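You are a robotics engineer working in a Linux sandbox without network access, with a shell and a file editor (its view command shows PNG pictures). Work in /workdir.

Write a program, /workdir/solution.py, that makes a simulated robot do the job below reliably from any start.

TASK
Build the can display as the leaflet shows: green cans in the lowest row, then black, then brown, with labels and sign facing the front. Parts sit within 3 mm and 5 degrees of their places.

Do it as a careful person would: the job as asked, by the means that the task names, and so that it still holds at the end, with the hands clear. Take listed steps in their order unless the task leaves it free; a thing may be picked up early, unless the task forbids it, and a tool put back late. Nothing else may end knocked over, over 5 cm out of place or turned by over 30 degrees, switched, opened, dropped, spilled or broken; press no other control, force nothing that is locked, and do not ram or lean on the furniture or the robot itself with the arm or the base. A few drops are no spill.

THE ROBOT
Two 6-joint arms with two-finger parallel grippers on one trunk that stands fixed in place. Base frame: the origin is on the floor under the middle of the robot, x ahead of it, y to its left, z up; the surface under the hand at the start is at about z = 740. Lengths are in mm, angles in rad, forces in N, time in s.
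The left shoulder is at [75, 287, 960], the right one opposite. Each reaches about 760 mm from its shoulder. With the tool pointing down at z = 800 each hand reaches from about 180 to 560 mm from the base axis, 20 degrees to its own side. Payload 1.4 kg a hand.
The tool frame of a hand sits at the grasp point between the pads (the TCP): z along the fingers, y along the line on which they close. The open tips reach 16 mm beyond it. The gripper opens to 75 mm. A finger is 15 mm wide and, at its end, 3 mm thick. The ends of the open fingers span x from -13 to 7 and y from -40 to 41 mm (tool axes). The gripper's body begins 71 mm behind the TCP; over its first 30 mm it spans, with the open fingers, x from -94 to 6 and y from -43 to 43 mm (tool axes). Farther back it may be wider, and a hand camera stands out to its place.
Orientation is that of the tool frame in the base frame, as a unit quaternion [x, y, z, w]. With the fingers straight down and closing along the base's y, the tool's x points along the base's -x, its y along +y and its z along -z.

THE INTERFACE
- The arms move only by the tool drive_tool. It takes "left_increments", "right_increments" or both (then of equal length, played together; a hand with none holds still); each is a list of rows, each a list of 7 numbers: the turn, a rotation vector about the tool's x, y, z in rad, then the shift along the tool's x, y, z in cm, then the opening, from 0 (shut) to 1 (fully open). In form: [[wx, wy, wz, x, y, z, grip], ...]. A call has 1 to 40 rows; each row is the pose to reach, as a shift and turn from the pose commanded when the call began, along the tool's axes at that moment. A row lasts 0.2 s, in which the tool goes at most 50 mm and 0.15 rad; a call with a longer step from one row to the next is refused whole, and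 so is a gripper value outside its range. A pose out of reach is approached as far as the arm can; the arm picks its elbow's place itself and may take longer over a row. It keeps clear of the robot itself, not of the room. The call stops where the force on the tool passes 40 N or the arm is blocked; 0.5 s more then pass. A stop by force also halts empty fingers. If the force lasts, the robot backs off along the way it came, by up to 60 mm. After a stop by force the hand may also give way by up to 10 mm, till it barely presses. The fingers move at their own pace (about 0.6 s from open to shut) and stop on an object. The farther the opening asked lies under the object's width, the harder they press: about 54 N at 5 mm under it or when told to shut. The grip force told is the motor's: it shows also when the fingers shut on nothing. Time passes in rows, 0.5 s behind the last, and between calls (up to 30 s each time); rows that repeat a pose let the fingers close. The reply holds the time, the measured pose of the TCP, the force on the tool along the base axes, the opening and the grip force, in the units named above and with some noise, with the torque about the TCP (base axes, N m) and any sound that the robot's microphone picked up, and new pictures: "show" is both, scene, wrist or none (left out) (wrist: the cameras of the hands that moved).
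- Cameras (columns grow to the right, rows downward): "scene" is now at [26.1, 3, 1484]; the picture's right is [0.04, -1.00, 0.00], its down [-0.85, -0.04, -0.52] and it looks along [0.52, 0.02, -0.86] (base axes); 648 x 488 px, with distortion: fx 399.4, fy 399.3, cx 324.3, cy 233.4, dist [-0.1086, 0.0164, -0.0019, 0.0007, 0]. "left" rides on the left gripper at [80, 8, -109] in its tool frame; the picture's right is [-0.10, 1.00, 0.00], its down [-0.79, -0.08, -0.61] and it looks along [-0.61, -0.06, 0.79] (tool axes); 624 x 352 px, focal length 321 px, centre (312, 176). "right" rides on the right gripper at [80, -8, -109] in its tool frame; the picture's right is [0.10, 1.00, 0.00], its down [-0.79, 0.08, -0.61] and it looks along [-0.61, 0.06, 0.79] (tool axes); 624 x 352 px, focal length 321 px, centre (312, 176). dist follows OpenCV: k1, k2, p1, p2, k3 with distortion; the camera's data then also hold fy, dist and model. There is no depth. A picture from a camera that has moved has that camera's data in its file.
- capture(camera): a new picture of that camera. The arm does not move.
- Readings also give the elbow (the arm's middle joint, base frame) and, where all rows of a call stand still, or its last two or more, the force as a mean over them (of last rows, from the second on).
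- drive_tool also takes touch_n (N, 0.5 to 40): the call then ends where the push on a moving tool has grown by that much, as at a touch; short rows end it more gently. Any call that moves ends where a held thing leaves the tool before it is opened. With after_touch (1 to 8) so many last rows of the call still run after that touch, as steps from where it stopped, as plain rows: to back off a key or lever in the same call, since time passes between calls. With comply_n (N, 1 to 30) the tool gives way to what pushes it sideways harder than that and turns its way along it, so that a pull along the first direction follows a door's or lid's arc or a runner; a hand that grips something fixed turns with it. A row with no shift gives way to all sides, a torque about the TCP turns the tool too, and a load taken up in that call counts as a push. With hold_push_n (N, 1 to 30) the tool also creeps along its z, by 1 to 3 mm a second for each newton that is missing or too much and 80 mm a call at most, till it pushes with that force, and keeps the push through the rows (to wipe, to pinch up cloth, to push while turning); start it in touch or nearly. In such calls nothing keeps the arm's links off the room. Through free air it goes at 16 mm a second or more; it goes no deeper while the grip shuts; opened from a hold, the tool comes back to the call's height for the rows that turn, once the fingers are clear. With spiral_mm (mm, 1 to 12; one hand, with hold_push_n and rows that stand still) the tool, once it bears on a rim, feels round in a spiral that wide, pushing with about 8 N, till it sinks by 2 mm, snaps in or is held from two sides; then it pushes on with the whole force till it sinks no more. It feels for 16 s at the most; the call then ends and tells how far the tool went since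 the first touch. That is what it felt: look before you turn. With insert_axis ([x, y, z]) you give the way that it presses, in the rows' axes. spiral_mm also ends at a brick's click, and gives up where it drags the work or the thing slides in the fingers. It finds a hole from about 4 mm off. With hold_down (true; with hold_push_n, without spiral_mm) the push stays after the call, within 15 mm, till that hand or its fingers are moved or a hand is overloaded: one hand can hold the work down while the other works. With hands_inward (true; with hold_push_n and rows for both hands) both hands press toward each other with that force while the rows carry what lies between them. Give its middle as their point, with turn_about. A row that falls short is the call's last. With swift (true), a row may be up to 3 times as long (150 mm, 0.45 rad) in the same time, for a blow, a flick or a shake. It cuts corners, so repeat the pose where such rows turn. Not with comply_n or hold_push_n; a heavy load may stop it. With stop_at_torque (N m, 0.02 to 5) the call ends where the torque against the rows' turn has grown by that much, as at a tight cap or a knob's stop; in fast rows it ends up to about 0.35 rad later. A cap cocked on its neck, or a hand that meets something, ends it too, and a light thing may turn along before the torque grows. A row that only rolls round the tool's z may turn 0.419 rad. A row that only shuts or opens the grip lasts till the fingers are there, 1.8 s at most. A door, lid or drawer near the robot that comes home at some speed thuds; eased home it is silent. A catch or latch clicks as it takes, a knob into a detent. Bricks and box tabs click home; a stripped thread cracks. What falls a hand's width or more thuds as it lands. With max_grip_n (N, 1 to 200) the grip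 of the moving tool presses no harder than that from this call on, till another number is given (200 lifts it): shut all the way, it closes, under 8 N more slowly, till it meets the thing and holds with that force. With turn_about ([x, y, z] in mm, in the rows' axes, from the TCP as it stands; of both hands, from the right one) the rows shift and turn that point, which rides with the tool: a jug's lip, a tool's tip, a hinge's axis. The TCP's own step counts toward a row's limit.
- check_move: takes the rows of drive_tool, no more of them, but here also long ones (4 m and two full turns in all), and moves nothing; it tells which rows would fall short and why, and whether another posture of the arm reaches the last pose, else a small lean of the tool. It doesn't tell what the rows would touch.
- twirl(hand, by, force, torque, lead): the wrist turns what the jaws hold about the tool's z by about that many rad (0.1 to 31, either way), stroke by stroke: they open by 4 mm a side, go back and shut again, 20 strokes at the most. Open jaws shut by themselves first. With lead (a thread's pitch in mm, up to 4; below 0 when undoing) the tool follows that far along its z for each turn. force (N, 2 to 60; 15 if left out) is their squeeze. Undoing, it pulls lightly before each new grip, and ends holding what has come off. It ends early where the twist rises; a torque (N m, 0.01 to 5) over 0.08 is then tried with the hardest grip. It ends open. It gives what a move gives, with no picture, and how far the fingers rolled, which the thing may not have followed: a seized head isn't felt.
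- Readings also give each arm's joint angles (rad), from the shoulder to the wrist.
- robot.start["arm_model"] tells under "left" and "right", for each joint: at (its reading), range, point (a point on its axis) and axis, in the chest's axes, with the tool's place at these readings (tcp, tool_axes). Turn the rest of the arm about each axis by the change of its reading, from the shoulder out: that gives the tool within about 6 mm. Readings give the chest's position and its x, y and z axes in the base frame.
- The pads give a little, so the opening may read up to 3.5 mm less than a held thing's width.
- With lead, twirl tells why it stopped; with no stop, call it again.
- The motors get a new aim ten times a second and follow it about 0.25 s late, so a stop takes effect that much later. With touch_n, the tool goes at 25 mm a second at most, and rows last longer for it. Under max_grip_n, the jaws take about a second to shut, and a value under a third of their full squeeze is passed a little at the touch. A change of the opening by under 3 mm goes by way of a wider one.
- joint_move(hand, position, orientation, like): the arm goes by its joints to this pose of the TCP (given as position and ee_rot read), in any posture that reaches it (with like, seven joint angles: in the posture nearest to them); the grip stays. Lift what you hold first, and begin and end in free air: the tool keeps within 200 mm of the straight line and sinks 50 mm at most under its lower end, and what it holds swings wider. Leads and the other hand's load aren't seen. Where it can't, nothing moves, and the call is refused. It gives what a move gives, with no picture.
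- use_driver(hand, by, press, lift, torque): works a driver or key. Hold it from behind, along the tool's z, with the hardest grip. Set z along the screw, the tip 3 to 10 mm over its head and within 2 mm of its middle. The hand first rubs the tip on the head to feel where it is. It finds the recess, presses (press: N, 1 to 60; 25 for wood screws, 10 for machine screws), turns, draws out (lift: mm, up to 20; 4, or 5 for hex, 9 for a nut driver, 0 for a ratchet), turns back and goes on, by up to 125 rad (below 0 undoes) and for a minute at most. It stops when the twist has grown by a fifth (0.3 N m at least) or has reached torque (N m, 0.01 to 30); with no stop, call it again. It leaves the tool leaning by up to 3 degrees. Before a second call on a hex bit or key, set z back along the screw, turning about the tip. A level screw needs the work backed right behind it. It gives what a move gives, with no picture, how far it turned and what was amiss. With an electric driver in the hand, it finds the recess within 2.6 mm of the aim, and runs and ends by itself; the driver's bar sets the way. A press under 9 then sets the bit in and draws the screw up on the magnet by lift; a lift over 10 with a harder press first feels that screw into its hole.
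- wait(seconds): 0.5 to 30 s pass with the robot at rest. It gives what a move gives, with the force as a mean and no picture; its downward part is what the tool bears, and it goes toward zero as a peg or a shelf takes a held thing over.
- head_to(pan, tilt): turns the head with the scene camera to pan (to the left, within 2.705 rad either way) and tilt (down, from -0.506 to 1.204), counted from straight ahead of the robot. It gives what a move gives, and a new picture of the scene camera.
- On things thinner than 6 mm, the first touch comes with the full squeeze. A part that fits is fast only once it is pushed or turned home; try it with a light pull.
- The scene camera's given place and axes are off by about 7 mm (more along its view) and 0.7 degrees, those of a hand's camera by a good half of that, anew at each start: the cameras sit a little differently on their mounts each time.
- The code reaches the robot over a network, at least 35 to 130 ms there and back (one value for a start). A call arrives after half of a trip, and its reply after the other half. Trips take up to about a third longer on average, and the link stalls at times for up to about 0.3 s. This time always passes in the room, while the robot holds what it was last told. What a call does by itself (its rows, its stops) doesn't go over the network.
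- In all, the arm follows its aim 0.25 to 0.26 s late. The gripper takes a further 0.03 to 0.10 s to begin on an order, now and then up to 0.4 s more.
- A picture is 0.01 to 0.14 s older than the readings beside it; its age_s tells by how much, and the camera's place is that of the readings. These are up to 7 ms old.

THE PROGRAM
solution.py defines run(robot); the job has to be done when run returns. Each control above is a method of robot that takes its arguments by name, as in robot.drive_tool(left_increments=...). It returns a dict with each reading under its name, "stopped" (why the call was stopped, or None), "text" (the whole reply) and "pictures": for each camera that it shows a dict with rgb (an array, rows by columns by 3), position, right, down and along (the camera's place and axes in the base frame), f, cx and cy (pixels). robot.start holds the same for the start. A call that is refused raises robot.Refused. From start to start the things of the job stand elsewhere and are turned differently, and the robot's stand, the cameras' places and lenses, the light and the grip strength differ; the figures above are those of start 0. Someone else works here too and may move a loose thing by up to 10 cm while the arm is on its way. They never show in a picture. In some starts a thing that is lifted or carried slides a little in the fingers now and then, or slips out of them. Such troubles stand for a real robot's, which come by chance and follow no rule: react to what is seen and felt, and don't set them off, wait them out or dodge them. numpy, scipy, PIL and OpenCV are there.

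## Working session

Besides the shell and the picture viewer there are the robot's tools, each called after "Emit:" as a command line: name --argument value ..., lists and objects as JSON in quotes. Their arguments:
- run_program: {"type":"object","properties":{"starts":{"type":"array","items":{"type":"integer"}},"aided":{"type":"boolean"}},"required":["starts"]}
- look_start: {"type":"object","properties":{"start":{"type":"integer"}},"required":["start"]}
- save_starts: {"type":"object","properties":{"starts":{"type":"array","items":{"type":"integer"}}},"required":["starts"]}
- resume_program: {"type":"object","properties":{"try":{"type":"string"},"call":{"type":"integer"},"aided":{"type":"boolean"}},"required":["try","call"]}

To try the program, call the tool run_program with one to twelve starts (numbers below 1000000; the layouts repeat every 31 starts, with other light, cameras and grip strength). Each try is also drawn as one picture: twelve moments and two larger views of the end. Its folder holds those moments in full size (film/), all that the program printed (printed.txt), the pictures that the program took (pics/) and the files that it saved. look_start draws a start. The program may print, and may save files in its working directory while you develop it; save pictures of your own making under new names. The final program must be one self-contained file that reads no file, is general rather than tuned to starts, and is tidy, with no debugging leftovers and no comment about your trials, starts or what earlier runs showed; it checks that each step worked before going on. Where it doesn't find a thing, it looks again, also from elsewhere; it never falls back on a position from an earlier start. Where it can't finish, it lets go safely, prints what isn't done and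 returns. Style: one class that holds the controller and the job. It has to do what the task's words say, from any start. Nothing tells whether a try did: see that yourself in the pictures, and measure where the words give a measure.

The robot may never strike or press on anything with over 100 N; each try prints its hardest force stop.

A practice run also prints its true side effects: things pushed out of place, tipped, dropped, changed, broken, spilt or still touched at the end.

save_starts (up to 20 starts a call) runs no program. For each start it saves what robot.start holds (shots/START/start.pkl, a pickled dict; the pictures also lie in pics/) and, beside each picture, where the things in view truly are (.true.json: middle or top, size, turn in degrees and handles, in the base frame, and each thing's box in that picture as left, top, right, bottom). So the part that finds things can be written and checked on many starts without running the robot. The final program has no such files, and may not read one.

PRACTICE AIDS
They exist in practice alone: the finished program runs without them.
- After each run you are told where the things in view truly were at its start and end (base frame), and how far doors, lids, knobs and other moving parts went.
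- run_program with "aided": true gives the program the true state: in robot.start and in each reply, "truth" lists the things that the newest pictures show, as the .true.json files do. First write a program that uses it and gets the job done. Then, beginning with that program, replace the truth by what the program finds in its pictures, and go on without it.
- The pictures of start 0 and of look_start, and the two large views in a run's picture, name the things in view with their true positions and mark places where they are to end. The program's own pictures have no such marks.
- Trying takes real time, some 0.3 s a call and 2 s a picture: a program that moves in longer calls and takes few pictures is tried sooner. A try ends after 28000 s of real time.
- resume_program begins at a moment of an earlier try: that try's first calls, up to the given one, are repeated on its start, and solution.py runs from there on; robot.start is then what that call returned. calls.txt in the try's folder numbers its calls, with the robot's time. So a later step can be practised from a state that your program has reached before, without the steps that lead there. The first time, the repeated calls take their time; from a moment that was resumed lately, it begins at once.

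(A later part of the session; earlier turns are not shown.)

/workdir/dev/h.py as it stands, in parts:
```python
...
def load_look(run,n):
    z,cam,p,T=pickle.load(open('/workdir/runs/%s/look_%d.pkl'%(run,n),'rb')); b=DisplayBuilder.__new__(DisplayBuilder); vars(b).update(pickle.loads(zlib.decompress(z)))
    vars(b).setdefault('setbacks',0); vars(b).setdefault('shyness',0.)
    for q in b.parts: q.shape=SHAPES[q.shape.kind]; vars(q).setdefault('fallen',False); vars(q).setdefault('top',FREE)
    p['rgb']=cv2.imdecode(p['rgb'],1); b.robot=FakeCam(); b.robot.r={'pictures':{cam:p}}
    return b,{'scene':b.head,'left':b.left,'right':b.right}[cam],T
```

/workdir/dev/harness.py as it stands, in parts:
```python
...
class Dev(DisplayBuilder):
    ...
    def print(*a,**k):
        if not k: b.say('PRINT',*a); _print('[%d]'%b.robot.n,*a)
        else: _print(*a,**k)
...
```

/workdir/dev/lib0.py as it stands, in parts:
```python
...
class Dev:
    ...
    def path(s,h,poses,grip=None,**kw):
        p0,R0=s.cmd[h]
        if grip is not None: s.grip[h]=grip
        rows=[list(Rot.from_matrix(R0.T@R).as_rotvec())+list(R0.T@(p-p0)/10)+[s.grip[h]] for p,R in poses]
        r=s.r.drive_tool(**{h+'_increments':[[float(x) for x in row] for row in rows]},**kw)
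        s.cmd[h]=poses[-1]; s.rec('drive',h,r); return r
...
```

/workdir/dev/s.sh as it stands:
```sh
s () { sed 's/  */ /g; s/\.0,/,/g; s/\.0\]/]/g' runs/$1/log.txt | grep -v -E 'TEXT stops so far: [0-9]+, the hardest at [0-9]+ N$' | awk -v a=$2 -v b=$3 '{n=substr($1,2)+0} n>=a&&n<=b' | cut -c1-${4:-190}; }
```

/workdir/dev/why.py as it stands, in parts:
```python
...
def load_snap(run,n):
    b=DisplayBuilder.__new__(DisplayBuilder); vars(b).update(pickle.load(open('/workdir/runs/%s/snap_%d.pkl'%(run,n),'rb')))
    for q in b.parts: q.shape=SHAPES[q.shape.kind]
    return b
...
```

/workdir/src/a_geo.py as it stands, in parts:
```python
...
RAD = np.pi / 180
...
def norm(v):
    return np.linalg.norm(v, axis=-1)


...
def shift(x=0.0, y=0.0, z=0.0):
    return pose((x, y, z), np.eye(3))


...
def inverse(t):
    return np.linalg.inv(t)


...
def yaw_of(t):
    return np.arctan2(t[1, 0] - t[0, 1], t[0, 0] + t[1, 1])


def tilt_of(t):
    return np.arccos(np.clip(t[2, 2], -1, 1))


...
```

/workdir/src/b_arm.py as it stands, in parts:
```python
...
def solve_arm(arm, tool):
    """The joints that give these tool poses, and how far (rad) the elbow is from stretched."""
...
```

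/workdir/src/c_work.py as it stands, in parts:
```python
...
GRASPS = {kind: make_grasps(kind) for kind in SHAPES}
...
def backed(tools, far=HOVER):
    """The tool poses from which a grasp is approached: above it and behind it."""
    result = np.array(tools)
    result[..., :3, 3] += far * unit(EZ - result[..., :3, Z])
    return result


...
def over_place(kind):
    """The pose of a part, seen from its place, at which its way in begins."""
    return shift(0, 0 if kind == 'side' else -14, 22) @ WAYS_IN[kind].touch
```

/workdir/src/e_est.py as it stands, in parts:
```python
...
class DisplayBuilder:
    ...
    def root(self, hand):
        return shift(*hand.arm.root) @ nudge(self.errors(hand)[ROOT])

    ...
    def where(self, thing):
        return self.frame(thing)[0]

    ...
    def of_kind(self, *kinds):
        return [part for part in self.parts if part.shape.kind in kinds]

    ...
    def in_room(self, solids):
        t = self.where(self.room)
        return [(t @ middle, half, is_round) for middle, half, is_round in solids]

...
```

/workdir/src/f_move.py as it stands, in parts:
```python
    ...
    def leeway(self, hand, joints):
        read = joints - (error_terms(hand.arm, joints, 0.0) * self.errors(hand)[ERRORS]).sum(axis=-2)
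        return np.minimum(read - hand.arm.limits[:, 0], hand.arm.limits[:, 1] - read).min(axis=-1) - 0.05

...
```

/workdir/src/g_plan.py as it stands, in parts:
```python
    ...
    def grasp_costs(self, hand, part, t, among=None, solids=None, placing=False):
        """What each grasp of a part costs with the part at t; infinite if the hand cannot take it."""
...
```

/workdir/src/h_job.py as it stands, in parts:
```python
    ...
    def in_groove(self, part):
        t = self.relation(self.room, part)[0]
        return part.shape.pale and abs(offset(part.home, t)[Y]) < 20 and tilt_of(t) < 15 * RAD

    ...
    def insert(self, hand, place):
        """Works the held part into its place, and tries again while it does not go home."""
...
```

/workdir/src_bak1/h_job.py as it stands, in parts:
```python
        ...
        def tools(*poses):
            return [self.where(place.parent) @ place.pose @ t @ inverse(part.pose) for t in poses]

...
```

View /workdir/dev/a.png

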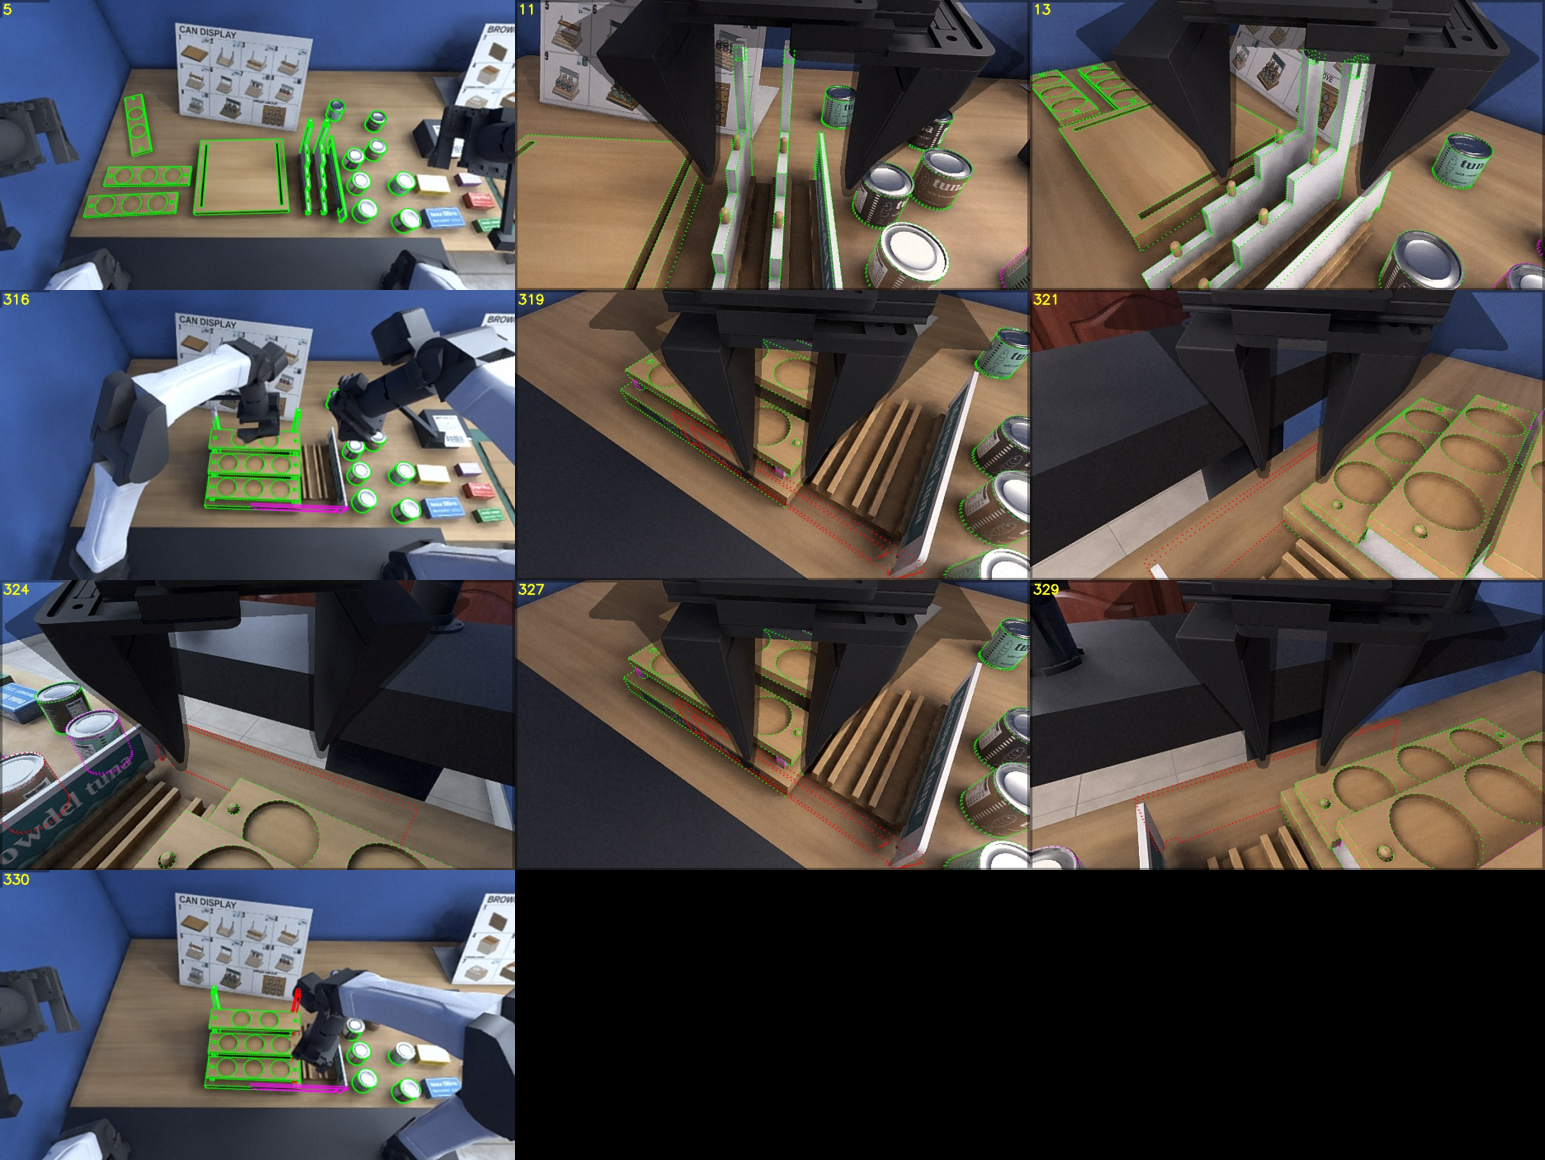

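```bash
cd /workdir; sed -n 1,110p src/c_shapes.py; ls runs/041_start111/snap_5*; cat > /tmp/t.py <<'E'
import sys,glob,re; sys.path.insert(0,'dev')
from why import *
ns=sorted(int(re.findall(r'look_(\d+)',f)[0]) for f in glob.glob('runs/041_start105/look_*.pkl'))
last=np.zeros(3)
for n in ns[2:]:
    if n>330: break
    b,c,T=load_look('041_start105',n); w=b.where(b.parts[6])[:3,3]
    if norm(w-last)>10: print(n,c.name,w,prev if last.any() else '')
    last=w; prev=n
b=load_snap('041_start111',513); p,=b.of_kind('sign'); t=b.where(p); G=GRASPS['sign']
print(t[:3,3],yaw_of(t)/RAD,'base',b.where(b.base)[:3,3],yaw_of(b.where(b.base))/RAD,b.in_groove(p),b.room.front)
goal=b.where(b.base)@b.places[5].pose
for h in b.hands:
    a=b.grasp_costs(h,p,t); f=b.grasp_costs(h,p,t,solids=[]); g=b.grasp_costs(h,p,goal,placing=True)
    print(h.name,'here',np.isfinite(a).sum(),'no solids',np.isfinite(f).sum(),'goal',np.isfinite(g).sum(),'both',np.isfinite(a+g).sum())
    for nm,x in (('here',a),('free',f),('goal',g)): print(nm,[(int(G.tools[i][0,3]),int(round(yaw_of(G.tools[i])/RAD)),int(round(180-tilt_of(G.tools[i])/RAD))) for i in np.flatnonzero(np.isfinite(x))][:60])
E
python /tmp/t.py
```

```text
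# ------------------------------------------------------------------ the parts
# A part's origin is the middle of its underside. Its front is -y; a side's low step is at -x.

BASE_TOP, SLOT_X, SLOT_HALF, SLOT_DEPTH = 25.0, 115.0, 105.5, 14.0
STEPS = ((-75.0, 28.0), (-13.0, 58.0), (49.0, 88.0))
POST_X, POST_TOP, POST_NOTCH, SIGN_NOTCH = 93.0, 175.0, 15.0, 8.0
SHELF_TOP, WELL_DEPTH, PEG_HEIGHT = 12.0, 5.0, 16.3
WELLS = {'long row': (-75.0, 0.0, 75.0), 'short row': (-40.0, 40.0)}
CAN_RADIUS, CAN_TOP = 26.5, 56.0
ROW_COLOURS = ('green', 'black', 'brown')
STANDING = spin(X, np.pi / 2)
NONE = np.zeros(3)


def edge(a, b, faces, darker=NONE, step=4.0):
    """Samples of an edge: point, direction, the normals of its two faces, and the darker way."""
    a, b = np.array(a, float), np.array(b, float)
    count = max(1, round(norm(b - a) / step))
    samples = np.tile(np.array([a, unit(b - a), *faces, darker], float), (count, 1, 1))
    samples[:, 0] += np.outer((np.arange(count) + 0.5) / count, b - a)
    return samples


def ring(x, z, radius, count, darker=0.0):
    """The rim of a round hole in a level face."""
    out = spin(Z, np.arange(count) * 2 * np.pi / count)[:, :3, X]
    return np.stack([(x, 0, z) + radius * out, np.cross(EZ, out), EZ + 0 * out, -out, -darker * out], axis=1)


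def rectangle(x0, x1, y0, y1):
    return [(x0, y0), (x1, y0), (x1, y1), (x0, y1)]


def sides_of(outline):
    corners = np.c_[outline, np.zeros(len(outline))]
    ends = np.roll(corners, -1, axis=0)
    normals = unit(np.cross(ends - corners, EZ))
    return zip(corners, ends, normals, np.roll(normals, 1, axis=0))


def prism(outline, low, high, step=4.0):
    edges = []
    for a, b, normal, before in sides_of(outline):
        edges += [edge(a + high * EZ, b + high * EZ, (EZ, normal), step=step),
                  edge(a + low * EZ, b + low * EZ, (-EZ, normal), step=step),
                  edge(a + low * EZ, a + high * EZ, (before, normal), step=step)]
    return np.vstack(edges)


def dark_patch(outline, height):
    return np.vstack([edge(a + height * EZ, b + height * EZ, (EZ, NONE), -normal)
                      for a, b, normal, _ in sides_of(outline)])


def make_shape(kind, edges, boxes, kg, **more):
    """Boxes are (low corner, high corner). Marks are points of the front that are greener than plain."""
    boxes = np.array(boxes, float)
    corners = np.array([corner for box in boxes for corner in product(*box.T)])
    shape = Record(kind=kind, edges=edges, boxes=boxes, kg=kg, pegs=(), slits=(), marks=None, round=False,
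                   middle=corners.mean(axis=0), hull=np.vstack([corners, edges[::4, 0]]), symmetric=False, pale=False)
    vars(shape).update(more)
    return shape


def front_marks(half, y, heights):
    return np.array([(x, y, z) for x in np.linspace(-half, half, 21) for z in heights])


def base_shape():
    slots = [dark_patch(rectangle(x - 5, x + 5, -SLOT_HALF, SLOT_HALF), BASE_TOP) for x in (-SLOT_X, SLOT_X)]
    edges = np.vstack([prism(rectangle(-135, 135, -120, 120), 0, BASE_TOP, 5), *slots])
    return make_shape('base', edges, [((-135, -120, 0), (135, 120, BASE_TOP))], 1.0,
                      marks=front_marks(85, -120, (10, 12.5, 15)), plain=-0.14, print_size=8, symmetric=True,
                      slits=[(x, y, BASE_TOP) for x in (-SLOT_X, SLOT_X) for y in range(-90, 91, 20)])


def side_shape():
    outline = [(-105, 0), (105, 0), (105, 175), (96.25, 175), (96.25, 160), (89.75, 160), (89.75, 175),
               (81, 175), (81, 88), (19, 88), (19, 58), (-43, 58), (-43, 28), (-105, 28)]
    boxes = [((x, -4.5, 0), (105, 4.5, z)) for x, z in ((-105, 28), (-43, 58), (19, 88), (81, 175))]
    shape = make_shape('side', prism(outline, -4.5, 4.5, 3.5) @ STANDING[:3, :3].T, boxes, 0.08,
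                       pegs=[(x, z, PEG_HEIGHT, 3.8) for x, z in STEPS], middle=np.array([33.0, 0, 49]), pale=True)
    shape.hull = np.vstack([shape.hull, [(x, 0, z + PEG_HEIGHT) for x, z in STEPS]])
    return shape


def shelf_shape(kind):
    edges = [prism(rectangle(-128, 128, -30, 30), 0, SHELF_TOP, 5)]
    edges += [ring(x, SHELF_TOP, 27.3, 36) for x in WELLS[kind]]
    edges += [ring(x, SHELF_TOP, 4.1, 10, darker=1.0) for x in (-SLOT_X, SLOT_X)]
    return make_shape(kind, np.vstack(edges), [((-128, -30, 0), (128, 30, SHELF_TOP))], 0.09, symmetric=True)


def sign_shape():
    outline = [(-128, 0), (-120.5, 0), (-120.5, 8), (-109.5, 8), (-109.5, 0), (109.5, 0), (109.5, 8),
               (120.5, 8), (120.5, 0), (128, 0), (128, 60), (-128, 60)]
    edges = np.vstack([prism(outline, -2.5, 2.5, 3.5), dark_patch(rectangle(-104.5, 104.5, 9.5, 53.5), 2.5)])
    return make_shape('sign', edges @ STANDING[:3, :3].T, [((-128, -2.5, 0), (128, 2.5, 60))], 0.05,
                      marks=front_marks(95, -2.5, (15, 22, 48)), plain=0.05, print_size=40, symmetric=True, pale=True)


def can_shape():
    rim = ring(0, CAN_TOP - 1, CAN_RADIUS, 40)
    box = ((-CAN_RADIUS, -CAN_RADIUS, 0), (CAN_RADIUS, CAN_RADIUS, CAN_TOP))
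    hull = np.vstack([rim[::3, 0] * (1, 1, 0) + z * EZ for z in (0, CAN_TOP / 2, CAN_TOP)])
    return make_shape('can', rim, [box], 0.13, round=True, hull=hull)


runs/041_start111/snap_5.pkl
runs/041_start111/snap_513.pkl
runs/041_start111/snap_514.pkl
runs/041_start111/snap_515.pkl
runs/041_start111/snap_516.pkl
runs/041_start111/snap_517.pkl
runs/041_start111/snap_518.pkl
runs/041_start111/snap_519.pkl
runs/041_start111/snap_520.pkl
runs/041_start111/snap_521.pkl
runs/041_start111/snap_522.pkl
runs/041_start111/snap_523.pkl
runs/041_start111/snap_524.pkl
runs/041_start111/snap_525.pkl
runs/041_start111/snap_526.pkl
runs/041_start111/snap_527.pkl
runs/041_start111/snap_528.pkl
runs/041_start111/snap_529.pkl
runs/041_start111/snap_53.pkl
runs/041_start111/snap_54.pkl
7 right [ 355.12 -234.83  748.02] 
37 left [ 418.34 -358.11  748.  ] 34
112 left [ 354.25 -238.08  748.  ] 110
205 right [ 227.07 -113.52  748.  ] 201
[ 329.95 -195.07  748.08] -177.20700916107705 base [367.17  53.9  739.74] -89.76172809618957 True 205.5
left here 0 no solids 26 goal 37 both 0
here []
free [(0, 180, 35), (20, 180, 35), (20, 180, 40), (20, 180, 45), (20, 180, 50), (20, 180, 55), (40, 180, 30), (40, 180, 35), (40, 180, 40), (40, 180, 45), (40, 180, 50), (40, 180, 55), (60, 180, 25), (60, 180, 30), (60, 180, 35), (60, 180, 40), (60, 180, 45), (60, 180, 50), (60, 180, 55), (80, 180, 25), (80, 180, 30), (80, 180, 35), (80, 180, 40), (80, 180, 45), (80, 180, 50), (80, 180, 55)]
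goal [(-80, 0, 25), (-80, 0, 30), (-80, 0, 35), (-80, 0, 40), (-80, 0, 45), (-80, 0, 50), (-80, 0, 55), (-60, 0, 25), (-60, 0, 30), (-60, 0, 35), (-60, 0, 40), (-60, 0, 45), (-60, 0, 50), (-60, 0, 55), (-40, 0, 25), (-40, 0, 30), (-40, 0, 35), (-40, 0, 40), (-40, 0, 45), (-40, 0, 50), (-40, 0, 55), (-20, 0, 25), (-20, 0, 30), (-20, 0, 35), (-20, 0, 40), (-20, 0, 45), (-20, 0, 50), (-20, 0, 55), (0, 0, 30), (0, 0, 35), (20, 0, 30), (20, 0, 35), (40, 0, 30), (40, 0, 35), (60, 0, 30), (60, 0, 35), (80, 0, 35)]
right here 54 no solids 81 goal 19 both 0
here [(-80, 0, 0), (-80, 180, 5), (-80, 180, 10), (-80, 180, 15), (-80, 180, 20), (-80, 180, 25), (-80, 180, 30), (-80, 180, 35), (-60, 0, 0), (-60, 180, 5), (-60, 180, 10), (-60, 180, 15), (-60, 180, 20), (-60, 180, 25), (-60, 180, 30), (-60, 180, 35), (-40, 0, 0), (-40, 180, 5), (-40, 180, 10), (-40, 180, 15), (-40, 180, 20), (-40, 180, 25), (-40, 180, 30), (-40, 180, 35), (-20, 0, 0), (-20, 180, 5), (-20, 180, 10), (-20, 180, 15), (-20, 180, 20), (-20, 180, 25), (-20, 180, 30), (-20, 180, 35), (0, 0, 0), (0, 180, 5), (0, 180, 10), (0, 180, 15), (0, 180, 20), (0, 180, 25), (20, 0, 0), (20, 180, 5), (20, 180, 10), (20, 180, 15), (40, 0, 0), (40, 180, 5), (40, 180, 10), (40, 180, 15), (60, 0, 0), (60, 180, 5), (60, 180, 10), (60, 180, 15), (80, 0, 0), (80, 180, 5), (80, 180, 10), (80, 180, 15)]
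free [(-80, 0, 0), (-80, 180, 5), (-80, 180, 10), (-80, 180, 15), (-80, 180, 20), (-80, 180, 25), (-80, 180, 30), (-80, 180, 35), (-60, 0, 0), (-60, 180, 5), (-60, 180, 10), (-60, 180, 15), (-60, 180, 20), (-60, 180, 25), (-60, 180, 30), (-60, 180, 35), (-40, 0, 0), (-40, 180, 5), (-40, 180, 10), (-40, 180, 15), (-40, 180, 20), (-40, 180, 25), (-40, 180, 30), (-40, 180, 35), (-20, 0, 0), (-20, 180, 5), (-20, 180, 10), (-20, 180, 15), (-20, 180, 20), (-20, 180, 25), (-20, 180, 30), (-20, 180, 35), (0, 0, 0), (0, 180, 5), (0, 180, 10), (0, 180, 15), (0, 180, 20), (0, 180, 25), (0, 180, 30), (0, 180, 35), (20, 0, 0), (20, 180, 5), (20, 180, 10), (20, 180, 15), (20, 180, 20), (20, 180, 25), (20, 180, 30), (20, 180, 35), (20, 180, 40), (20, 180, 45), (20, 180, 50), (40, 0, 0), (40, 180, 5), (40, 180, 10), (40, 180, 15), (40, 180, 20), (40, 180, 25), (40, 180, 30), (40, 180, 35), (40, 180, 40)]
goal [(20, 180, 40), (20, 180, 45), (20, 180, 50), (20, 180, 55), (40, 180, 40), (40, 180, 45), (40, 180, 50), (40, 180, 55), (60, 180, 35), (60, 180, 40), (60, 180, 45), (60, 180, 50), (60, 180, 55), (80, 180, 30), (80, 180, 35), (80, 180, 40), (80, 180, 45), (80, 180, 50), (80, 180, 55)]
```

```bash
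cd /workdir; cp -r src src_bak7; cat > /tmp/t.py <<'E'
import sys,glob,re; sys.path.insert(0,'dev')
exec(open('dev/why.py').read().split('if __name__')[0])
b=load_snap('041_start111',513); p,=b.of_kind('sign'); t=b.where(p); G=GRASPS['sign']
goal=b.where(b.base)@b.places[5].pose
print(b.where(b.room)@p.home, b.in_room(b.room.rest)[0][0][:3,3], b.right.arm.root)
h=b.right
for EASY_BEND in (0.4,0.3,0.2,0.12):
    g=b.grasp_costs(h,p,goal,placing=True)
    print(EASY_BEND,[(int(G.tools[i][0,3]),int(round(180-tilt_of(G.tools[i])/RAD))) for i in np.flatnonzero(np.isfinite(g))][:60])
    for dx in (0,-20,-40,-60,-70,-80):
        a=b.grasp_costs(h,p,t@shift(dx)); print('   ',dx,(a+g).min(),end='')
    print()
for x,tl in ((80,20),(80,25),(80,30),(60,30),(60,35)):
    i=[i for i in range(len(G.tools)) if abs(G.tools[i][0,3]-x)<1 and abs(180-tilt_of(G.tools[i])/RAD-tl)<1 and abs(abs(yaw_of(G.tools[i]))-np.pi)<.1][0]
    for nm,tool in (('over',goal@over_place('sign')@G.tools[i]),('seat',goal@G.tools[i]),('back',backed(goal@G.tools[i]))):
        j,e=solve_arm(h.arm,inverse(b.root(h))@tool); print(x,tl,nm,j.round(2),e.round(2),b.leeway(h,j).round(2))
E
python /tmp/t.py; . dev/s.sh; s 041_start111 0 520 200 | grep -E 'STEP|PRINT|drag'
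```

```text
[[   1.     -0.04   -0.    329.74]
 [   0.04    1.      0.02 -190.76]
 [   0.     -0.02    1.    748.13]
 [   0.      0.      0.      1.  ]] [ 327.18 -145.26  750.26] [  59.9 -300.   919. ]
0.4 [(20, 40), (20, 45), (20, 50), (20, 55), (40, 40), (40, 45), (40, 50), (40, 55), (60, 35), (60, 40), (60, 45), (60, 50), (60, 55), (80, 30), (80, 35), (80, 40), (80, 45), (80, 50), (80, 55)]
    0 inf    -20 inf    -40 inf    -60 8.346716733641983    -70 8.327543245921438    -80 7.8539840804671615
0.3 [(20, 40), (20, 45), (20, 50), (20, 55), (40, 35), (40, 40), (40, 45), (40, 50), (40, 55), (60, 35), (60, 40), (60, 45), (60, 50), (60, 55), (80, 30), (80, 35), (80, 40), (80, 45), (80, 50), (80, 55)]
    0 inf    -20 inf    -40 inf    -60 8.008895880205165    -70 7.858355663846404    -80 7.752962691765026
0.2 [(20, 40), (20, 45), (20, 50), (20, 55), (40, 35), (40, 40), (40, 45), (40, 50), (40, 55), (60, 35), (60, 40), (60, 45), (60, 50), (60, 55), (80, 30), (80, 35), (80, 40), (80, 45), (80, 50), (80, 55)]
    0 inf    -20 inf    -40 inf    -60 7.9296094675647595    -70 7.734733996926075    -80 7.639034352296862
0.12 [(20, 40), (20, 45), (20, 50), (20, 55), (40, 35), (40, 40), (40, 45), (40, 50), (40, 55), (60, 35), (60, 40), (60, 45), (60, 50), (60, 55), (80, 30), (80, 35), (80, 40), (80, 45), (80, 50), (80, 55)]
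    0 inf    -20 inf    -40 inf    -60 7.9296094675647595    -70 7.734733996926075    -80 7.639034352296862
80 20 over [ 0.66  0.6   1.04  1.14  1.41 -0.92] 0.8 0.3
80 20 seat [ 0.59  0.95  0.6   1.42  1.27 -0.96] 0.36 0.02
80 20 back [ 0.57  1.04  0.24  1.69  1.27 -0.97] 0.0 -0.25
80 25 over [ 0.63  0.54  1.15  1.04  1.33 -0.94] 0.91 0.4
80 25 seat [ 0.56  0.85  0.79  1.28  1.2  -0.97] 0.55 0.16
80 25 back [ 0.54  0.99  0.32  1.62  1.19 -0.99] 0.08 -0.18
80 30 over [ 0.6   0.49  1.25  0.95  1.24 -0.95] 1.01 0.49
80 30 seat [ 0.53  0.77  0.93  1.17  1.12 -0.97] 0.69 0.27
80 30 back [ 0.51  0.81  0.68  1.4   1.11 -1.  ] 0.44 0.04
60 30 over [ 0.64  0.54  1.18  0.96  1.26 -0.92] 0.94 0.48
60 30 seat [ 0.57  0.83  0.83  1.19  1.13 -0.94] 0.59 0.25
60 30 back [ 0.55  0.9   0.52  1.45  1.12 -0.96] 0.28 -0.01
60 35 over [ 0.61  0.49  1.28  0.87  1.18 -0.92] 1.04 0.58
60 35 seat [ 0.54  0.76  0.98  1.07  1.05 -0.94] 0.74 0.37
60 35 back [ 0.52  0.78  0.76  1.29  1.04 -0.97] 0.52 0.15
[30 77s] STEP set_base
[53 131s] PRINT Setback: the left arm stopped: stopped in row 11 (left hand): the held thing left the tool; the commanded pose is now the measured one
[54 132s] PRINT Setback: a part slipped out of the left hand
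[113 242s] drag 36 [366. 78.] -90
[126 255s] dragged base0 est [404.5 120.4 740. ] yaw -156.6 tilt 0.0 TRUE [391, 142, 752] -157.0 0 z[740, 765]
[136 273s] drag 22 [366. 78.] -90
[155 292s] dragged base0 est [332.9 65.6 739.9] yaw -93.0 tilt 0.0 TRUE [323, 81, 752] -93.0 0 z[740, 765]
[173 318s] drag 5 [366. 72.] -90
[182 327s] dragged base0 est [366.5 54.2 739.9] yaw -89.6 tilt 0.0 TRUE [357, 68, 752] -89.0 0 z[740, 765]
[183 327s] STEP left side
[227 404s] STEP right side
[259 461s] STEP lowest shelf
[307 546s] STEP middle shelf
[487 848s] STEP top shelf
[513 895s] STEP sign
[514 895s] PRINT Setback: no sign is within reach
[515 895s] PRINT Setback: no sign is within reach
[516 895s] PRINT Setback: no sign is within reach
[517 895s] PRINT Setback: no sign is within reach
[518 895s] PRINT Setback: no sign is within reach
[519 895s] PRINT Setback: no sign is within reach
[520 895s] PRINT Setback: no sign is within reach
```

```bash
cd /workdir; . dev/s.sh; s 041_start111 307 487 200 | grep -v -E 'look|lined|miss'; echo; for r in 103 107 102; do s 041_start$r 0 2000 200 | grep -B3 -A3 PRINT | grep -v -E 'look|lined|miss' | head -30; echo; done
```

```text
[307 546s] STEP middle shelf
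[308 546s] reach left long1 est [269.6 407.6 739.9] yaw 93.5 tilt 0.2 TRUE [258, 421, 746] -86.0 0 z[740, 752] grasp 2 [ 0. 0. 18.] tilt 0
[329 589s] shut 60.0 off [-2. -3. -1.6] [ 0.9 -0.4 0.1]
[331 591s] insert middle shelf
[334 608s] post [-119.9 -359.9 129.2] cpu 0.1
[355 637s] work False (3.3 2.7 24.4|-0 -3 0) [347, 65, 838] 91.0 4 z[825, 852]
[380 679s] work False (5.4 7.5 32.1|-3 -0 1) [353, 63, 847] 91.0 3 z[839, 854]
[405 719s] work False (14.7 8.3 30.7|-1 0 -0) [353, 53, 845] 90.0 1 z[839, 852]
[430 758s] work False (9.4 11.7 30.2|1 0 0) [356, 58, 845] 91.0 1 z[838, 851]
[433 768s] post [-230.3 -378.8 276.9] cpu 0.0
[456 804s] work False (7.7 7.2 30.9|-0 0 -0) [352, 60, 845] 90.0 0 z[839, 851]
[483 844s] work True (-1.2 -0.5 8.6|-1 2 -0) (1.5 0.8 0.7|-0 0 -0) [345, 66, 815] 91.0 0 z[809, 821]
[485 848s] let go long1 est [355.3 52.6 809.5] yaw -89.8 tilt 0.3 TRUE [345, 67, 815] 91.0 0 z[809, 821]
[487 848s] STEP top shelf

[44 108s] shunt long2 [255.4 386.9] 90 tilt 0
[44 108s] reach left long2 est [261.1 321.7 740. ] yaw 92.0 tilt 0.0 TRUE [266, 318, 746] -88.0 0 z[740, 752] grasp 2 [ 0. 0. 18.] tilt 0
[46 115s] PRINT Setback: a long row was not as it had been
[47 115s] shunt long2 [261.2 382. ] 92 tilt 0
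[47 115s] reach left long2 est [253.9 242.7 740. ] yaw 92.2 tilt 0.0 TRUE [260, 240, 746] -88.0 0 z[740, 752] grasp 10 [ 0. 0. 18.] tilt 0
[53 139s] shut 60.1 off [-0.1 0.1 0.3] [ 0.2 0. -0. ]
--
[126 235s] reach right side4 est [ 368.4 -133.7 748.1] yaw 1.2 tilt 0.1 TRUE [374, -137, 835] 1.0 0 z[748, 923] grasp 4 [33. 0. 70.] tilt 40
[130 249s] locate side4 [ 368.3 -133.7 748.1]
[132 254s] located side4 est [ 368.3 -133.7 748.1] yaw 1.2 tilt 0.1 TRUE [374, -137, 835] 1.0 0 z[748, 923] top 10000.00
[132 254s] PRINT Setback: a side was not where it had been
[133 254s] reach right side4 est [ 368.3 -133.8 748.1] yaw 1.2 tilt 0.1 TRUE [374, -137, 835] 1.0 0 z[748, 923] grasp 4 [33. 0. 70.] tilt 40
[138 267s] shut 8.6 off [-0.8 0.8 0.3] [ 0.2 -0.2 -0. ]
--
[334 634s] reach right can14 est [ 512.5 -342.2 740.3] yaw -102.7 tilt 0.0 TRUE [517, -343, 768] -104.0 0 z[740, 796] grasp 65 [ 0. 0. 38.] tilt 50
[338 648s] locate can14 [ 512.7 -342.1 740.3]
[340 654s] located can14 est [ 512.7 -342.1 740.3] yaw -103.7 tilt 0.0 TRUE [517, -343, 768] -104.0 0 z[740, 796] top 10008.54
[340 654s] PRINT Setback: a can was not where it had been
[341 654s] reach right can14 est [ 512.8 -342.2 740.3] yaw -103.6 tilt 0.0 TRUE [517, -343, 768] -104.0 0 z[740, 796] grasp 65 [ 0. 0. 38.] tilt 50
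[348 669s] shut 50.7 off [ 0. -0.2 1. ] [-0.2 0. -0. ]
--
[589 1161s] INSPECTED True
[590 1167s] PRINT The display is built.

[235 459s] reach right sign6 est [ 530.3 -180.9 748.2] yaw -179.9 tilt 0.2 TRUE [535, -181, 778] -180.0 0 z[748, 808] grasp 166 [40. 0. 44.] tilt 50
[239 471s] locate sign6 [ 529.7 -181.1 748.2]
[241 477s] located sign6 est [ 529.7 -181.1 748.2] yaw -179.9 tilt 0.2 TRUE [535, -181, 778] -180.0 0 z[748, 808] top 10000.00
[241 477s] PRINT Setback: a sign was not where it had been
[242 477s] reach right sign6 est [ 529.7 -181.2 748.2] yaw -179.9 tilt 0.2 TRUE [535, -181, 778] -180.0 0 z[748, 808] grasp 166 [40. 0. 44.] tilt 50
[244 484s] locate sign6 [ 529.1 -181.2 748.2]
[246 489s] located sign6 est [ 529.1 -181.2 748.2] yaw -179.9 tilt 0.2 TRUE [535, -181, 778] -180.0 0 z[748, 808] top 10000.00
[246 489s] PRINT Setback: a sign was not where it had been
[247 489s] reach right sign6 est [ 529.2 -181.3 748.2] yaw -179.9 tilt 0.2 TRUE [535, -181, 778] -180.0 0 z[748, 808] grasp 166 [40. 0. 44.] tilt 50
[252 502s] shut 4.1 off [ 1.4 -1.4 2.6] [ 0.1 -0.4 0. ]
--
[571 1161s] INSPECTED True
[572 1166s] PRINT The display is built.

[273 508s] insert top shelf
[274 515s] TEXT stopped in row 13 (left hand): the held thing left the tool; the commanded pose is now the measured one
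[274 515s] PRINT Setback: the left arm stopped: stopped in row 13 (left hand): the held thing left the tool; the commanded pose is now the measured one
[275 516s] PRINT Setback: a part slipped out of the left hand
[275 516s] locate shor3 [570.2 297.4 900.1]
[277 521s] located shor3 est [609.5 350.2 740. ] yaw -40.4 tilt 0.0 TRUE [614, 347, 746] -41.0 0 z[740, 752] top 10000.00
[278 521s] reach left shor3 est [609.5 350.3 740. ] yaw -40.4 tilt 0.0 TRUE [614, 347, 746] -41.0 0 z[740, 752] grasp 37 [-20. 0. 18.7] tilt 30
--
[406 767s] insert brown can 2 of the top row
[407 770s] TEXT stopped in row 9 (right hand): the held thing left the tool; the commanded pose is now the measured one
[407 770s] PRINT Setback: the right arm stopped: stopped in row 9 (right hand): the held thing left the tool; the commanded pose is now the measured one
[408 772s] PRINT Setback: a part slipped out of the right hand
[408 772s] locate can8 [ 402.6 -190.6 808. ]
[412 780s] located can8 est [ 398.4 -216.5 740. ] yaw -34.0 tilt 0.0 TRUE [405, -220, 768] -35.0 0 z[740, 796] top 0.34
[415 784s] reach right can8 est [ 398.3 -216.5 740. ] yaw -34.0 tilt 0.0 TRUE [405, -220, 768] -35.0 0 z[740, 796] grasp 263 [ 0. 0. 46.] tilt 50
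--
[806 1524s] INSPECTED True
[807 1530s] PRINT The display is built.
```

```bash
cd /workdir; . dev/s.sh; s 041_start111 307 487 220 | grep  -E 'lined|look' | head -30; cat > /tmp/t.py <<'E'
import sys,glob,re; sys.path.insert(0,'dev')
from h import *
np.set_printoptions(precision=3)
ns=sorted(int(re.findall(r'look_(\d+)',f)[0]) for f in glob.glob('runs/041_start111/look_*.pkl'))
for n in ns:
    if not 225<n<500: continue
    b,c,T=load_look('041_start111',n); h=b.left
    if c is h: print(n,h.joints,'lag',h.joints-h.aim,'lags',h.lags[0],h.lags[1])
print(h.arm.limits.T)
E
python /tmp/t.py
```

```text
[344 623s] lined 8 [-0.6 -0.3 0.2] [-1.5 1.1 -0. ] [346, 63, 844] 90.0 4 z[830, 858]
[352 634s] lined 6 [ 0.8 0. -0.1] [-0.4 0.3 0.3] [347, 64, 840] 91.0 2 z[829, 852]
[367 658s] lined 8 [ 4.4 4.7 -0.9] [-0.7 0.8 0. ] [355, 57, 854] 90.0 2 z[843, 864]
[377 675s] lined 8 [-0. -1.2 0.2] [-4.9 -0.3 1.1] [351, 62, 856] 92.0 3 z[845, 867]
[392 699s] lined 8 [ 4.9 0.6 -0.5] [-1.9 0.6 -0.2] [351, 57, 853] 90.0 1 z[844, 862]
[402 715s] lined 8 [6.1 2. 0.4] [-1.6 0.8 -0. ] [353, 55, 857] 90.0 1 z[848, 865]
[417 739s] lined 8 [ 2.8 -1.4 -0.1] [-2.1 0.4 0.5] [348, 60, 847] 91.0 1 z[838, 856]
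[427 755s] lined 8 [2.5 4.7 1.3] [-0.6 1.6 0.1] [355, 58, 854] 91.0 2 z[845, 864]
[434 768s] look right 3 seen;
[443 784s] lined 8 [ 3.5 1.4 -0.5] [-1.7 0.3 -0.4] [352, 59, 851] 90.0 2 z[841, 862]
[444 784s] look right 3 seen;
[453 801s] lined 8 [ 2.8 1.2 -0.5] [-1.6 0.7 0.1] [351, 60, 851] 90.0 1 z[843, 859]
[455 804s] look right 3 seen;
[459 809s] look right 3 seen;
[468 824s] lined 8 [ 1.2 2.2 -0.1] [-1. 1. 0.4] [347, 62, 846] 91.0 1 z[838, 854]
[469 824s] look right 3 seen;
[477 837s] lined 7 [-0.7 -0.6 0.3] [-1.2 0.8 0.1] [345, 64, 844] 91.0 1 z[835, 853]
[479 840s] look right 3 seen;
[482 844s] look right 3 seen;
227 [0.476 0.021 2.354 0.176 1.904 0.379] lag [ 0.029  0.019 -0.04   0.05   0.044  0.037] lags [ 0.03   0.044 -0.012  0.057  0.051  0.041] [-0.005  0.009 -0.053  0.015  0.003  0.015]
243 [ 0.419 -0.042  1.873  0.935  1.194 -0.672] lag [ 0.023  0.027 -0.044  0.005  0.021  0.036] lags [ 0.04   0.028 -0.013  0.037  0.046  0.049] [ 0.001  0.012 -0.054  0.008  0.002  0.017]
247 [ 0.417 -0.042  1.873  0.935  1.194 -0.672] lag [ 0.021  0.027 -0.044  0.005  0.021  0.036] lags [ 0.04   0.028 -0.013  0.037  0.046  0.049] [ 0.001  0.012 -0.054  0.008  0.002  0.017]
251 [ 0.417 -0.042  1.874  0.935  1.194 -0.672] lag [ 0.021  0.027 -0.043  0.005  0.021  0.036] lags [ 0.04   0.028 -0.013  0.037  0.046  0.049] [ 0.001  0.012 -0.054  0.008  0.002  0.017]
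254 [ 0.417 -0.042  1.874  0.935  1.194 -0.672] lag [ 0.021  0.027 -0.043  0.005  0.021  0.036] lags [ 0.04   0.028 -0.013  0.037  0.046  0.049] [ 0.001  0.012 -0.054  0.008  0.002  0.017]
258 [ 0.415 -0.042  1.876  0.935  1.194 -0.672] lag [ 0.019  0.027 -0.041  0.005  0.021  0.036] lags [ 0.04   0.028 -0.013  0.037  0.046  0.049] [ 0.001  0.012 -0.054  0.008  0.002  0.017]
264 [-0.541  0.419  2.194 -0.108  1.407 -0.258] lag [-0.009 -0.041  0.027  0.017  0.036  0.009] lags [ 0.021  0.016 -0.001  0.033  0.049  0.044] [-0.005 -0.028 -0.014  0.007  0.01   0.001]
274 [-0.51   0.48   2.136 -0.112  1.388 -0.227] lag [ 0.004 -0.02   0.02   0.012  0.033  0.021] lags [0.019 0.01  0.04  0.031 0.05  0.043] [-0.01  -0.049 -0.002 -0.003  0.016 -0.002]
279 [-0.511  0.574  2.058 -0.152  1.393 -0.225] lag [ 0.005 -0.021  0.019  0.023  0.036  0.013] lags [0.019 0.005 0.039 0.025 0.05  0.032] [-0.009 -0.049 -0.002 -0.01   0.018 -0.005]
283 [ 0.628  0.176  2.37   0.19   0.969 -0.796] lag [ 0.017  0.028 -0.018  0.013  0.034  0.04 ] lags [0.022 0.015 0.032 0.022 0.043 0.044] [-0.002 -0.019 -0.026 -0.011  0.016 -0.002]
293 [ 0.586  0.232  2.285  0.288  0.969 -0.846] lag [0.012 0.007 0.001 0.038 0.001 0.028] lags [0.025 0.017 0.032 0.04  0.027 0.05 ] [-0.    -0.01  -0.026  0.003 -0.036  0.   ]
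300 [ 0.592  0.243  2.34   0.195  0.983 -0.846] lag [ 0.014 -0.003 -0.019  0.049  0.004  0.031] lags [0.024 0.046 0.027 0.056 0.023 0.051] [-0.    -0.001 -0.043  0.012 -0.035  0.009]
303 [ 0.607  0.269  2.382  0.112  1.018 -0.85 ] lag [ 0.005 -0.007 -0.052  0.059 -0.025  0.052] lags [0.024 0.046 0.027 0.056 0.023 0.051] [-0.    -0.001 -0.043  0.012 -0.035  0.009]
307 [ 0.562  0.105  2.288  0.314  1.025 -0.878] lag [ 0.013  0.016 -0.043  0.009  0.014  0.03 ] lags [0.025 0.042 0.004 0.051 0.036 0.05 ] [ 0.    -0.002 -0.05  -0.004 -0.031  0.009]
312 [-0.67   0.182  2.36   0.628  1.595  0.969] lag [ 0.016 -0.034  0.008  0.012  0.035  0.047] lags [0.025 0.031 0.024 0.044 0.042 0.053] [ 0.003 -0.036 -0.043 -0.006 -0.01   0.016]
322 [-0.658  0.143  2.375  0.595  1.567  0.984] lag [ 0.015 -0.033  0.007  0.023  0.022  0.042] lags [0.023 0.027 0.043 0.041 0.041 0.05 ] [ 0.003 -0.052 -0.037  0.005  0.003  0.019]
331 [-0.681  0.255  2.339  0.546  1.548  0.944] lag [ 0.01  -0.058  0.009  0.03   0.026  0.033] lags [0.023 0.004 0.042 0.036 0.038 0.048] [ 0.003 -0.061 -0.012  0.011  0.004  0.019]
336 [ 0.737  0.651  1.461  1.1    1.494 -0.833] lag [-0.007  0.051 -0.069  0.031 -0.006  0.019] lags [0.019 0.019 0.006 0.047 0.023 0.039] [-0.01  -0.011 -0.023  0.014 -0.001  0.017]
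346 [ 0.733  0.634  1.487  1.091  1.52  -0.843] lag [ 0.002  0.036 -0.045  0.047 -0.013  0.031] lags [ 0.018  0.059 -0.004  0.057  0.011  0.042] [-0.015  0.001 -0.056  0.015 -0.03   0.019]
355 [ 0.75   0.689  1.429  1.14   1.571 -0.819] lag [-0.003 -0.011 -0.066  0.057 -0.02   0.036] lags [ 0.017  0.061 -0.009  0.057  0.007  0.05 ] [-0.02   0.006 -0.057  0.015 -0.043  0.022]
359 [ 0.794  0.682  1.4    1.215  1.639 -0.792] lag [-0.003  0.06  -0.066  0.035 -0.001  0.022] lags [ 0.016  0.062 -0.012  0.057  0.012  0.047] [-0.021  0.007 -0.057  0.015 -0.027  0.013]
369 [ 0.771  0.709  1.339  1.211  1.614 -0.801] lag [-0.003  0.036 -0.063  0.03   0.     0.018] lags [ 0.014  0.061 -0.012  0.057  0.032  0.034] [-0.023  0.003 -0.057  0.015 -0.019 -0.006]
380 [ 0.745  0.775  1.264  1.293  1.557 -0.819] lag [-0.007 -0.02  -0.086  0.056  0.007  0.013] lags [ 0.009  0.061 -0.012  0.057  0.028  0.035] [-0.024  0.003 -0.057  0.015 -0.02  -0.006]
384 [ 0.798  0.661  1.431  1.197  1.6   -0.77 ] lag [-0.002  0.051 -0.054  0.029 -0.001  0.027] lags [ 0.01   0.062 -0.012  0.057  0.029  0.038] [-0.021  0.003 -0.057  0.015 -0.019  0.003]
394 [ 0.766  0.7    1.353  1.206  1.581 -0.812] lag [-0.002  0.041 -0.058  0.036 -0.006  0.015] lags [ 0.012  0.062 -0.012  0.057  0.025  0.032] [-0.02   0.011 -0.057  0.015 -0.01  -0.   ]
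405 [ 0.764  0.756  1.297  1.234  1.571 -0.812] lag [-0.003 -0.012 -0.091  0.06   0.01   0.015] lags [ 0.013  0.059 -0.012  0.057  0.046  0.032] [-0.019  0.005 -0.057  0.015 -0.004 -0.   ]
409 [ 0.784  0.649  1.445  1.178  1.567 -0.78 ] lag [-0.002  0.054 -0.059  0.032 -0.001  0.025] lags [ 0.013  0.062 -0.013  0.057  0.042  0.034] [-0.018  0.006 -0.057  0.015 -0.014  0.006]
419 [ 0.756  0.693  1.388  1.182  1.562 -0.808] lag [-0.001  0.042 -0.052  0.042 -0.022  0.028] lags [ 0.013  0.062 -0.013  0.057  0.009  0.031] [-0.016  0.011 -0.057  0.015 -0.029  0.011]
430 [ 0.761  0.744  1.321  1.213  1.6   -0.81 ] lag [-0.006 -0.012 -0.076  0.047 -0.007  0.029] lags [ 0.012  0.062 -0.013  0.057  0.014  0.047] [-0.019  0.011 -0.057  0.015 -0.026  0.016]
435 [ 0.785  0.654  1.429  1.196  1.59  -0.792] lag [-0.005  0.052 -0.06   0.036 -0.01   0.025] lags [ 0.011  0.062 -0.013  0.057  0.016  0.046] [-0.02   0.011 -0.057  0.015 -0.025  0.012]
445 [ 0.757  0.693  1.372  1.19   1.576 -0.82 ] lag [-0.003  0.03  -0.053  0.033  0.006  0.017] lags [ 0.012  0.056 -0.013  0.057  0.047  0.036] [-0.021 -0.008 -0.057  0.015 -0.012  0.005]
456 [ 0.759  0.74   1.328  1.225  1.585 -0.813] lag [ 0.001 -0.035 -0.08   0.056  0.006  0.017] lags [ 0.015  0.056 -0.013  0.057  0.028  0.034] [-0.017 -0.01  -0.057  0.015 -0.011  0.001]
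460 [ 0.785  0.661  1.426  1.196  1.585 -0.78 ] lag [-0.003  0.05  -0.067  0.039  0.     0.022] lags [ 0.014  0.061 -0.013  0.057  0.028  0.035] [-0.018 -0.009 -0.057  0.015 -0.011  0.005]
470 [ 0.764  0.696  1.391  1.182  1.59  -0.799] lag [-0.007  0.036 -0.049  0.033 -0.008  0.025] lags [ 0.011  0.062 -0.013  0.057  0.02   0.035] [-0.02   0.003 -0.057  0.015 -0.017  0.008]
480 [ 0.763  0.756  1.398  1.176  1.595 -0.808] lag [-0.004  0.019 -0.05   0.029  0.001  0.022] lags [ 0.012  0.062 -0.013  0.057  0.018  0.042] [-0.02   0.002 -0.057  0.015 -0.023  0.01 ]
483 [ 0.763  0.744  1.445  1.101  1.583 -0.808] lag [-0.003  0.01  -0.081  0.078  0.018  0.026] lags [ 0.012  0.062 -0.013  0.057  0.018  0.042] [-0.02   0.002 -0.057  0.015 -0.023  0.01 ]
487 [ 0.773  0.735  1.223  1.321  1.587 -0.799] lag [ 0.001  0.048 -0.082  0.055 -0.003  0.024] lags [ 0.013  0.062 -0.013  0.057  0.018  0.042] [-0.017  0.002 -0.057  0.015 -0.023  0.009]
490 [-0.068  0.789  1.41   0.815  1.494 -0.445] lag [ 0.004  0.011 -0.009  0.007  0.013  0.03 ] lags [0.015 0.058 0.004 0.038 0.028 0.043] [-0.013 -0.012 -0.052  0.009 -0.02   0.012]
495 [-0.068  0.827  1.398  0.777  1.487 -0.449] lag [ 0.    -0.009 -0.005  0.011  0.004  0.024] lags [0.012 0.036 0.021 0.028 0.032 0.037] [-0.014 -0.03  -0.047  0.003 -0.018  0.01 ]
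499 [ 0.606  0.637  1.349  1.136  1.386 -0.962] lag [ 0.002  0.054 -0.041  0.034 -0.003  0.025] lags [0.014 0.045 0.019 0.042 0.025 0.038] [-0.013  0.    -0.053  0.007 -0.021  0.011]
[[-2.583 -1.536  0.36  -1.536  0.035 -2.059]
 [ 3.019  2.059  3.054  1.536  3.107  2.059]]
```

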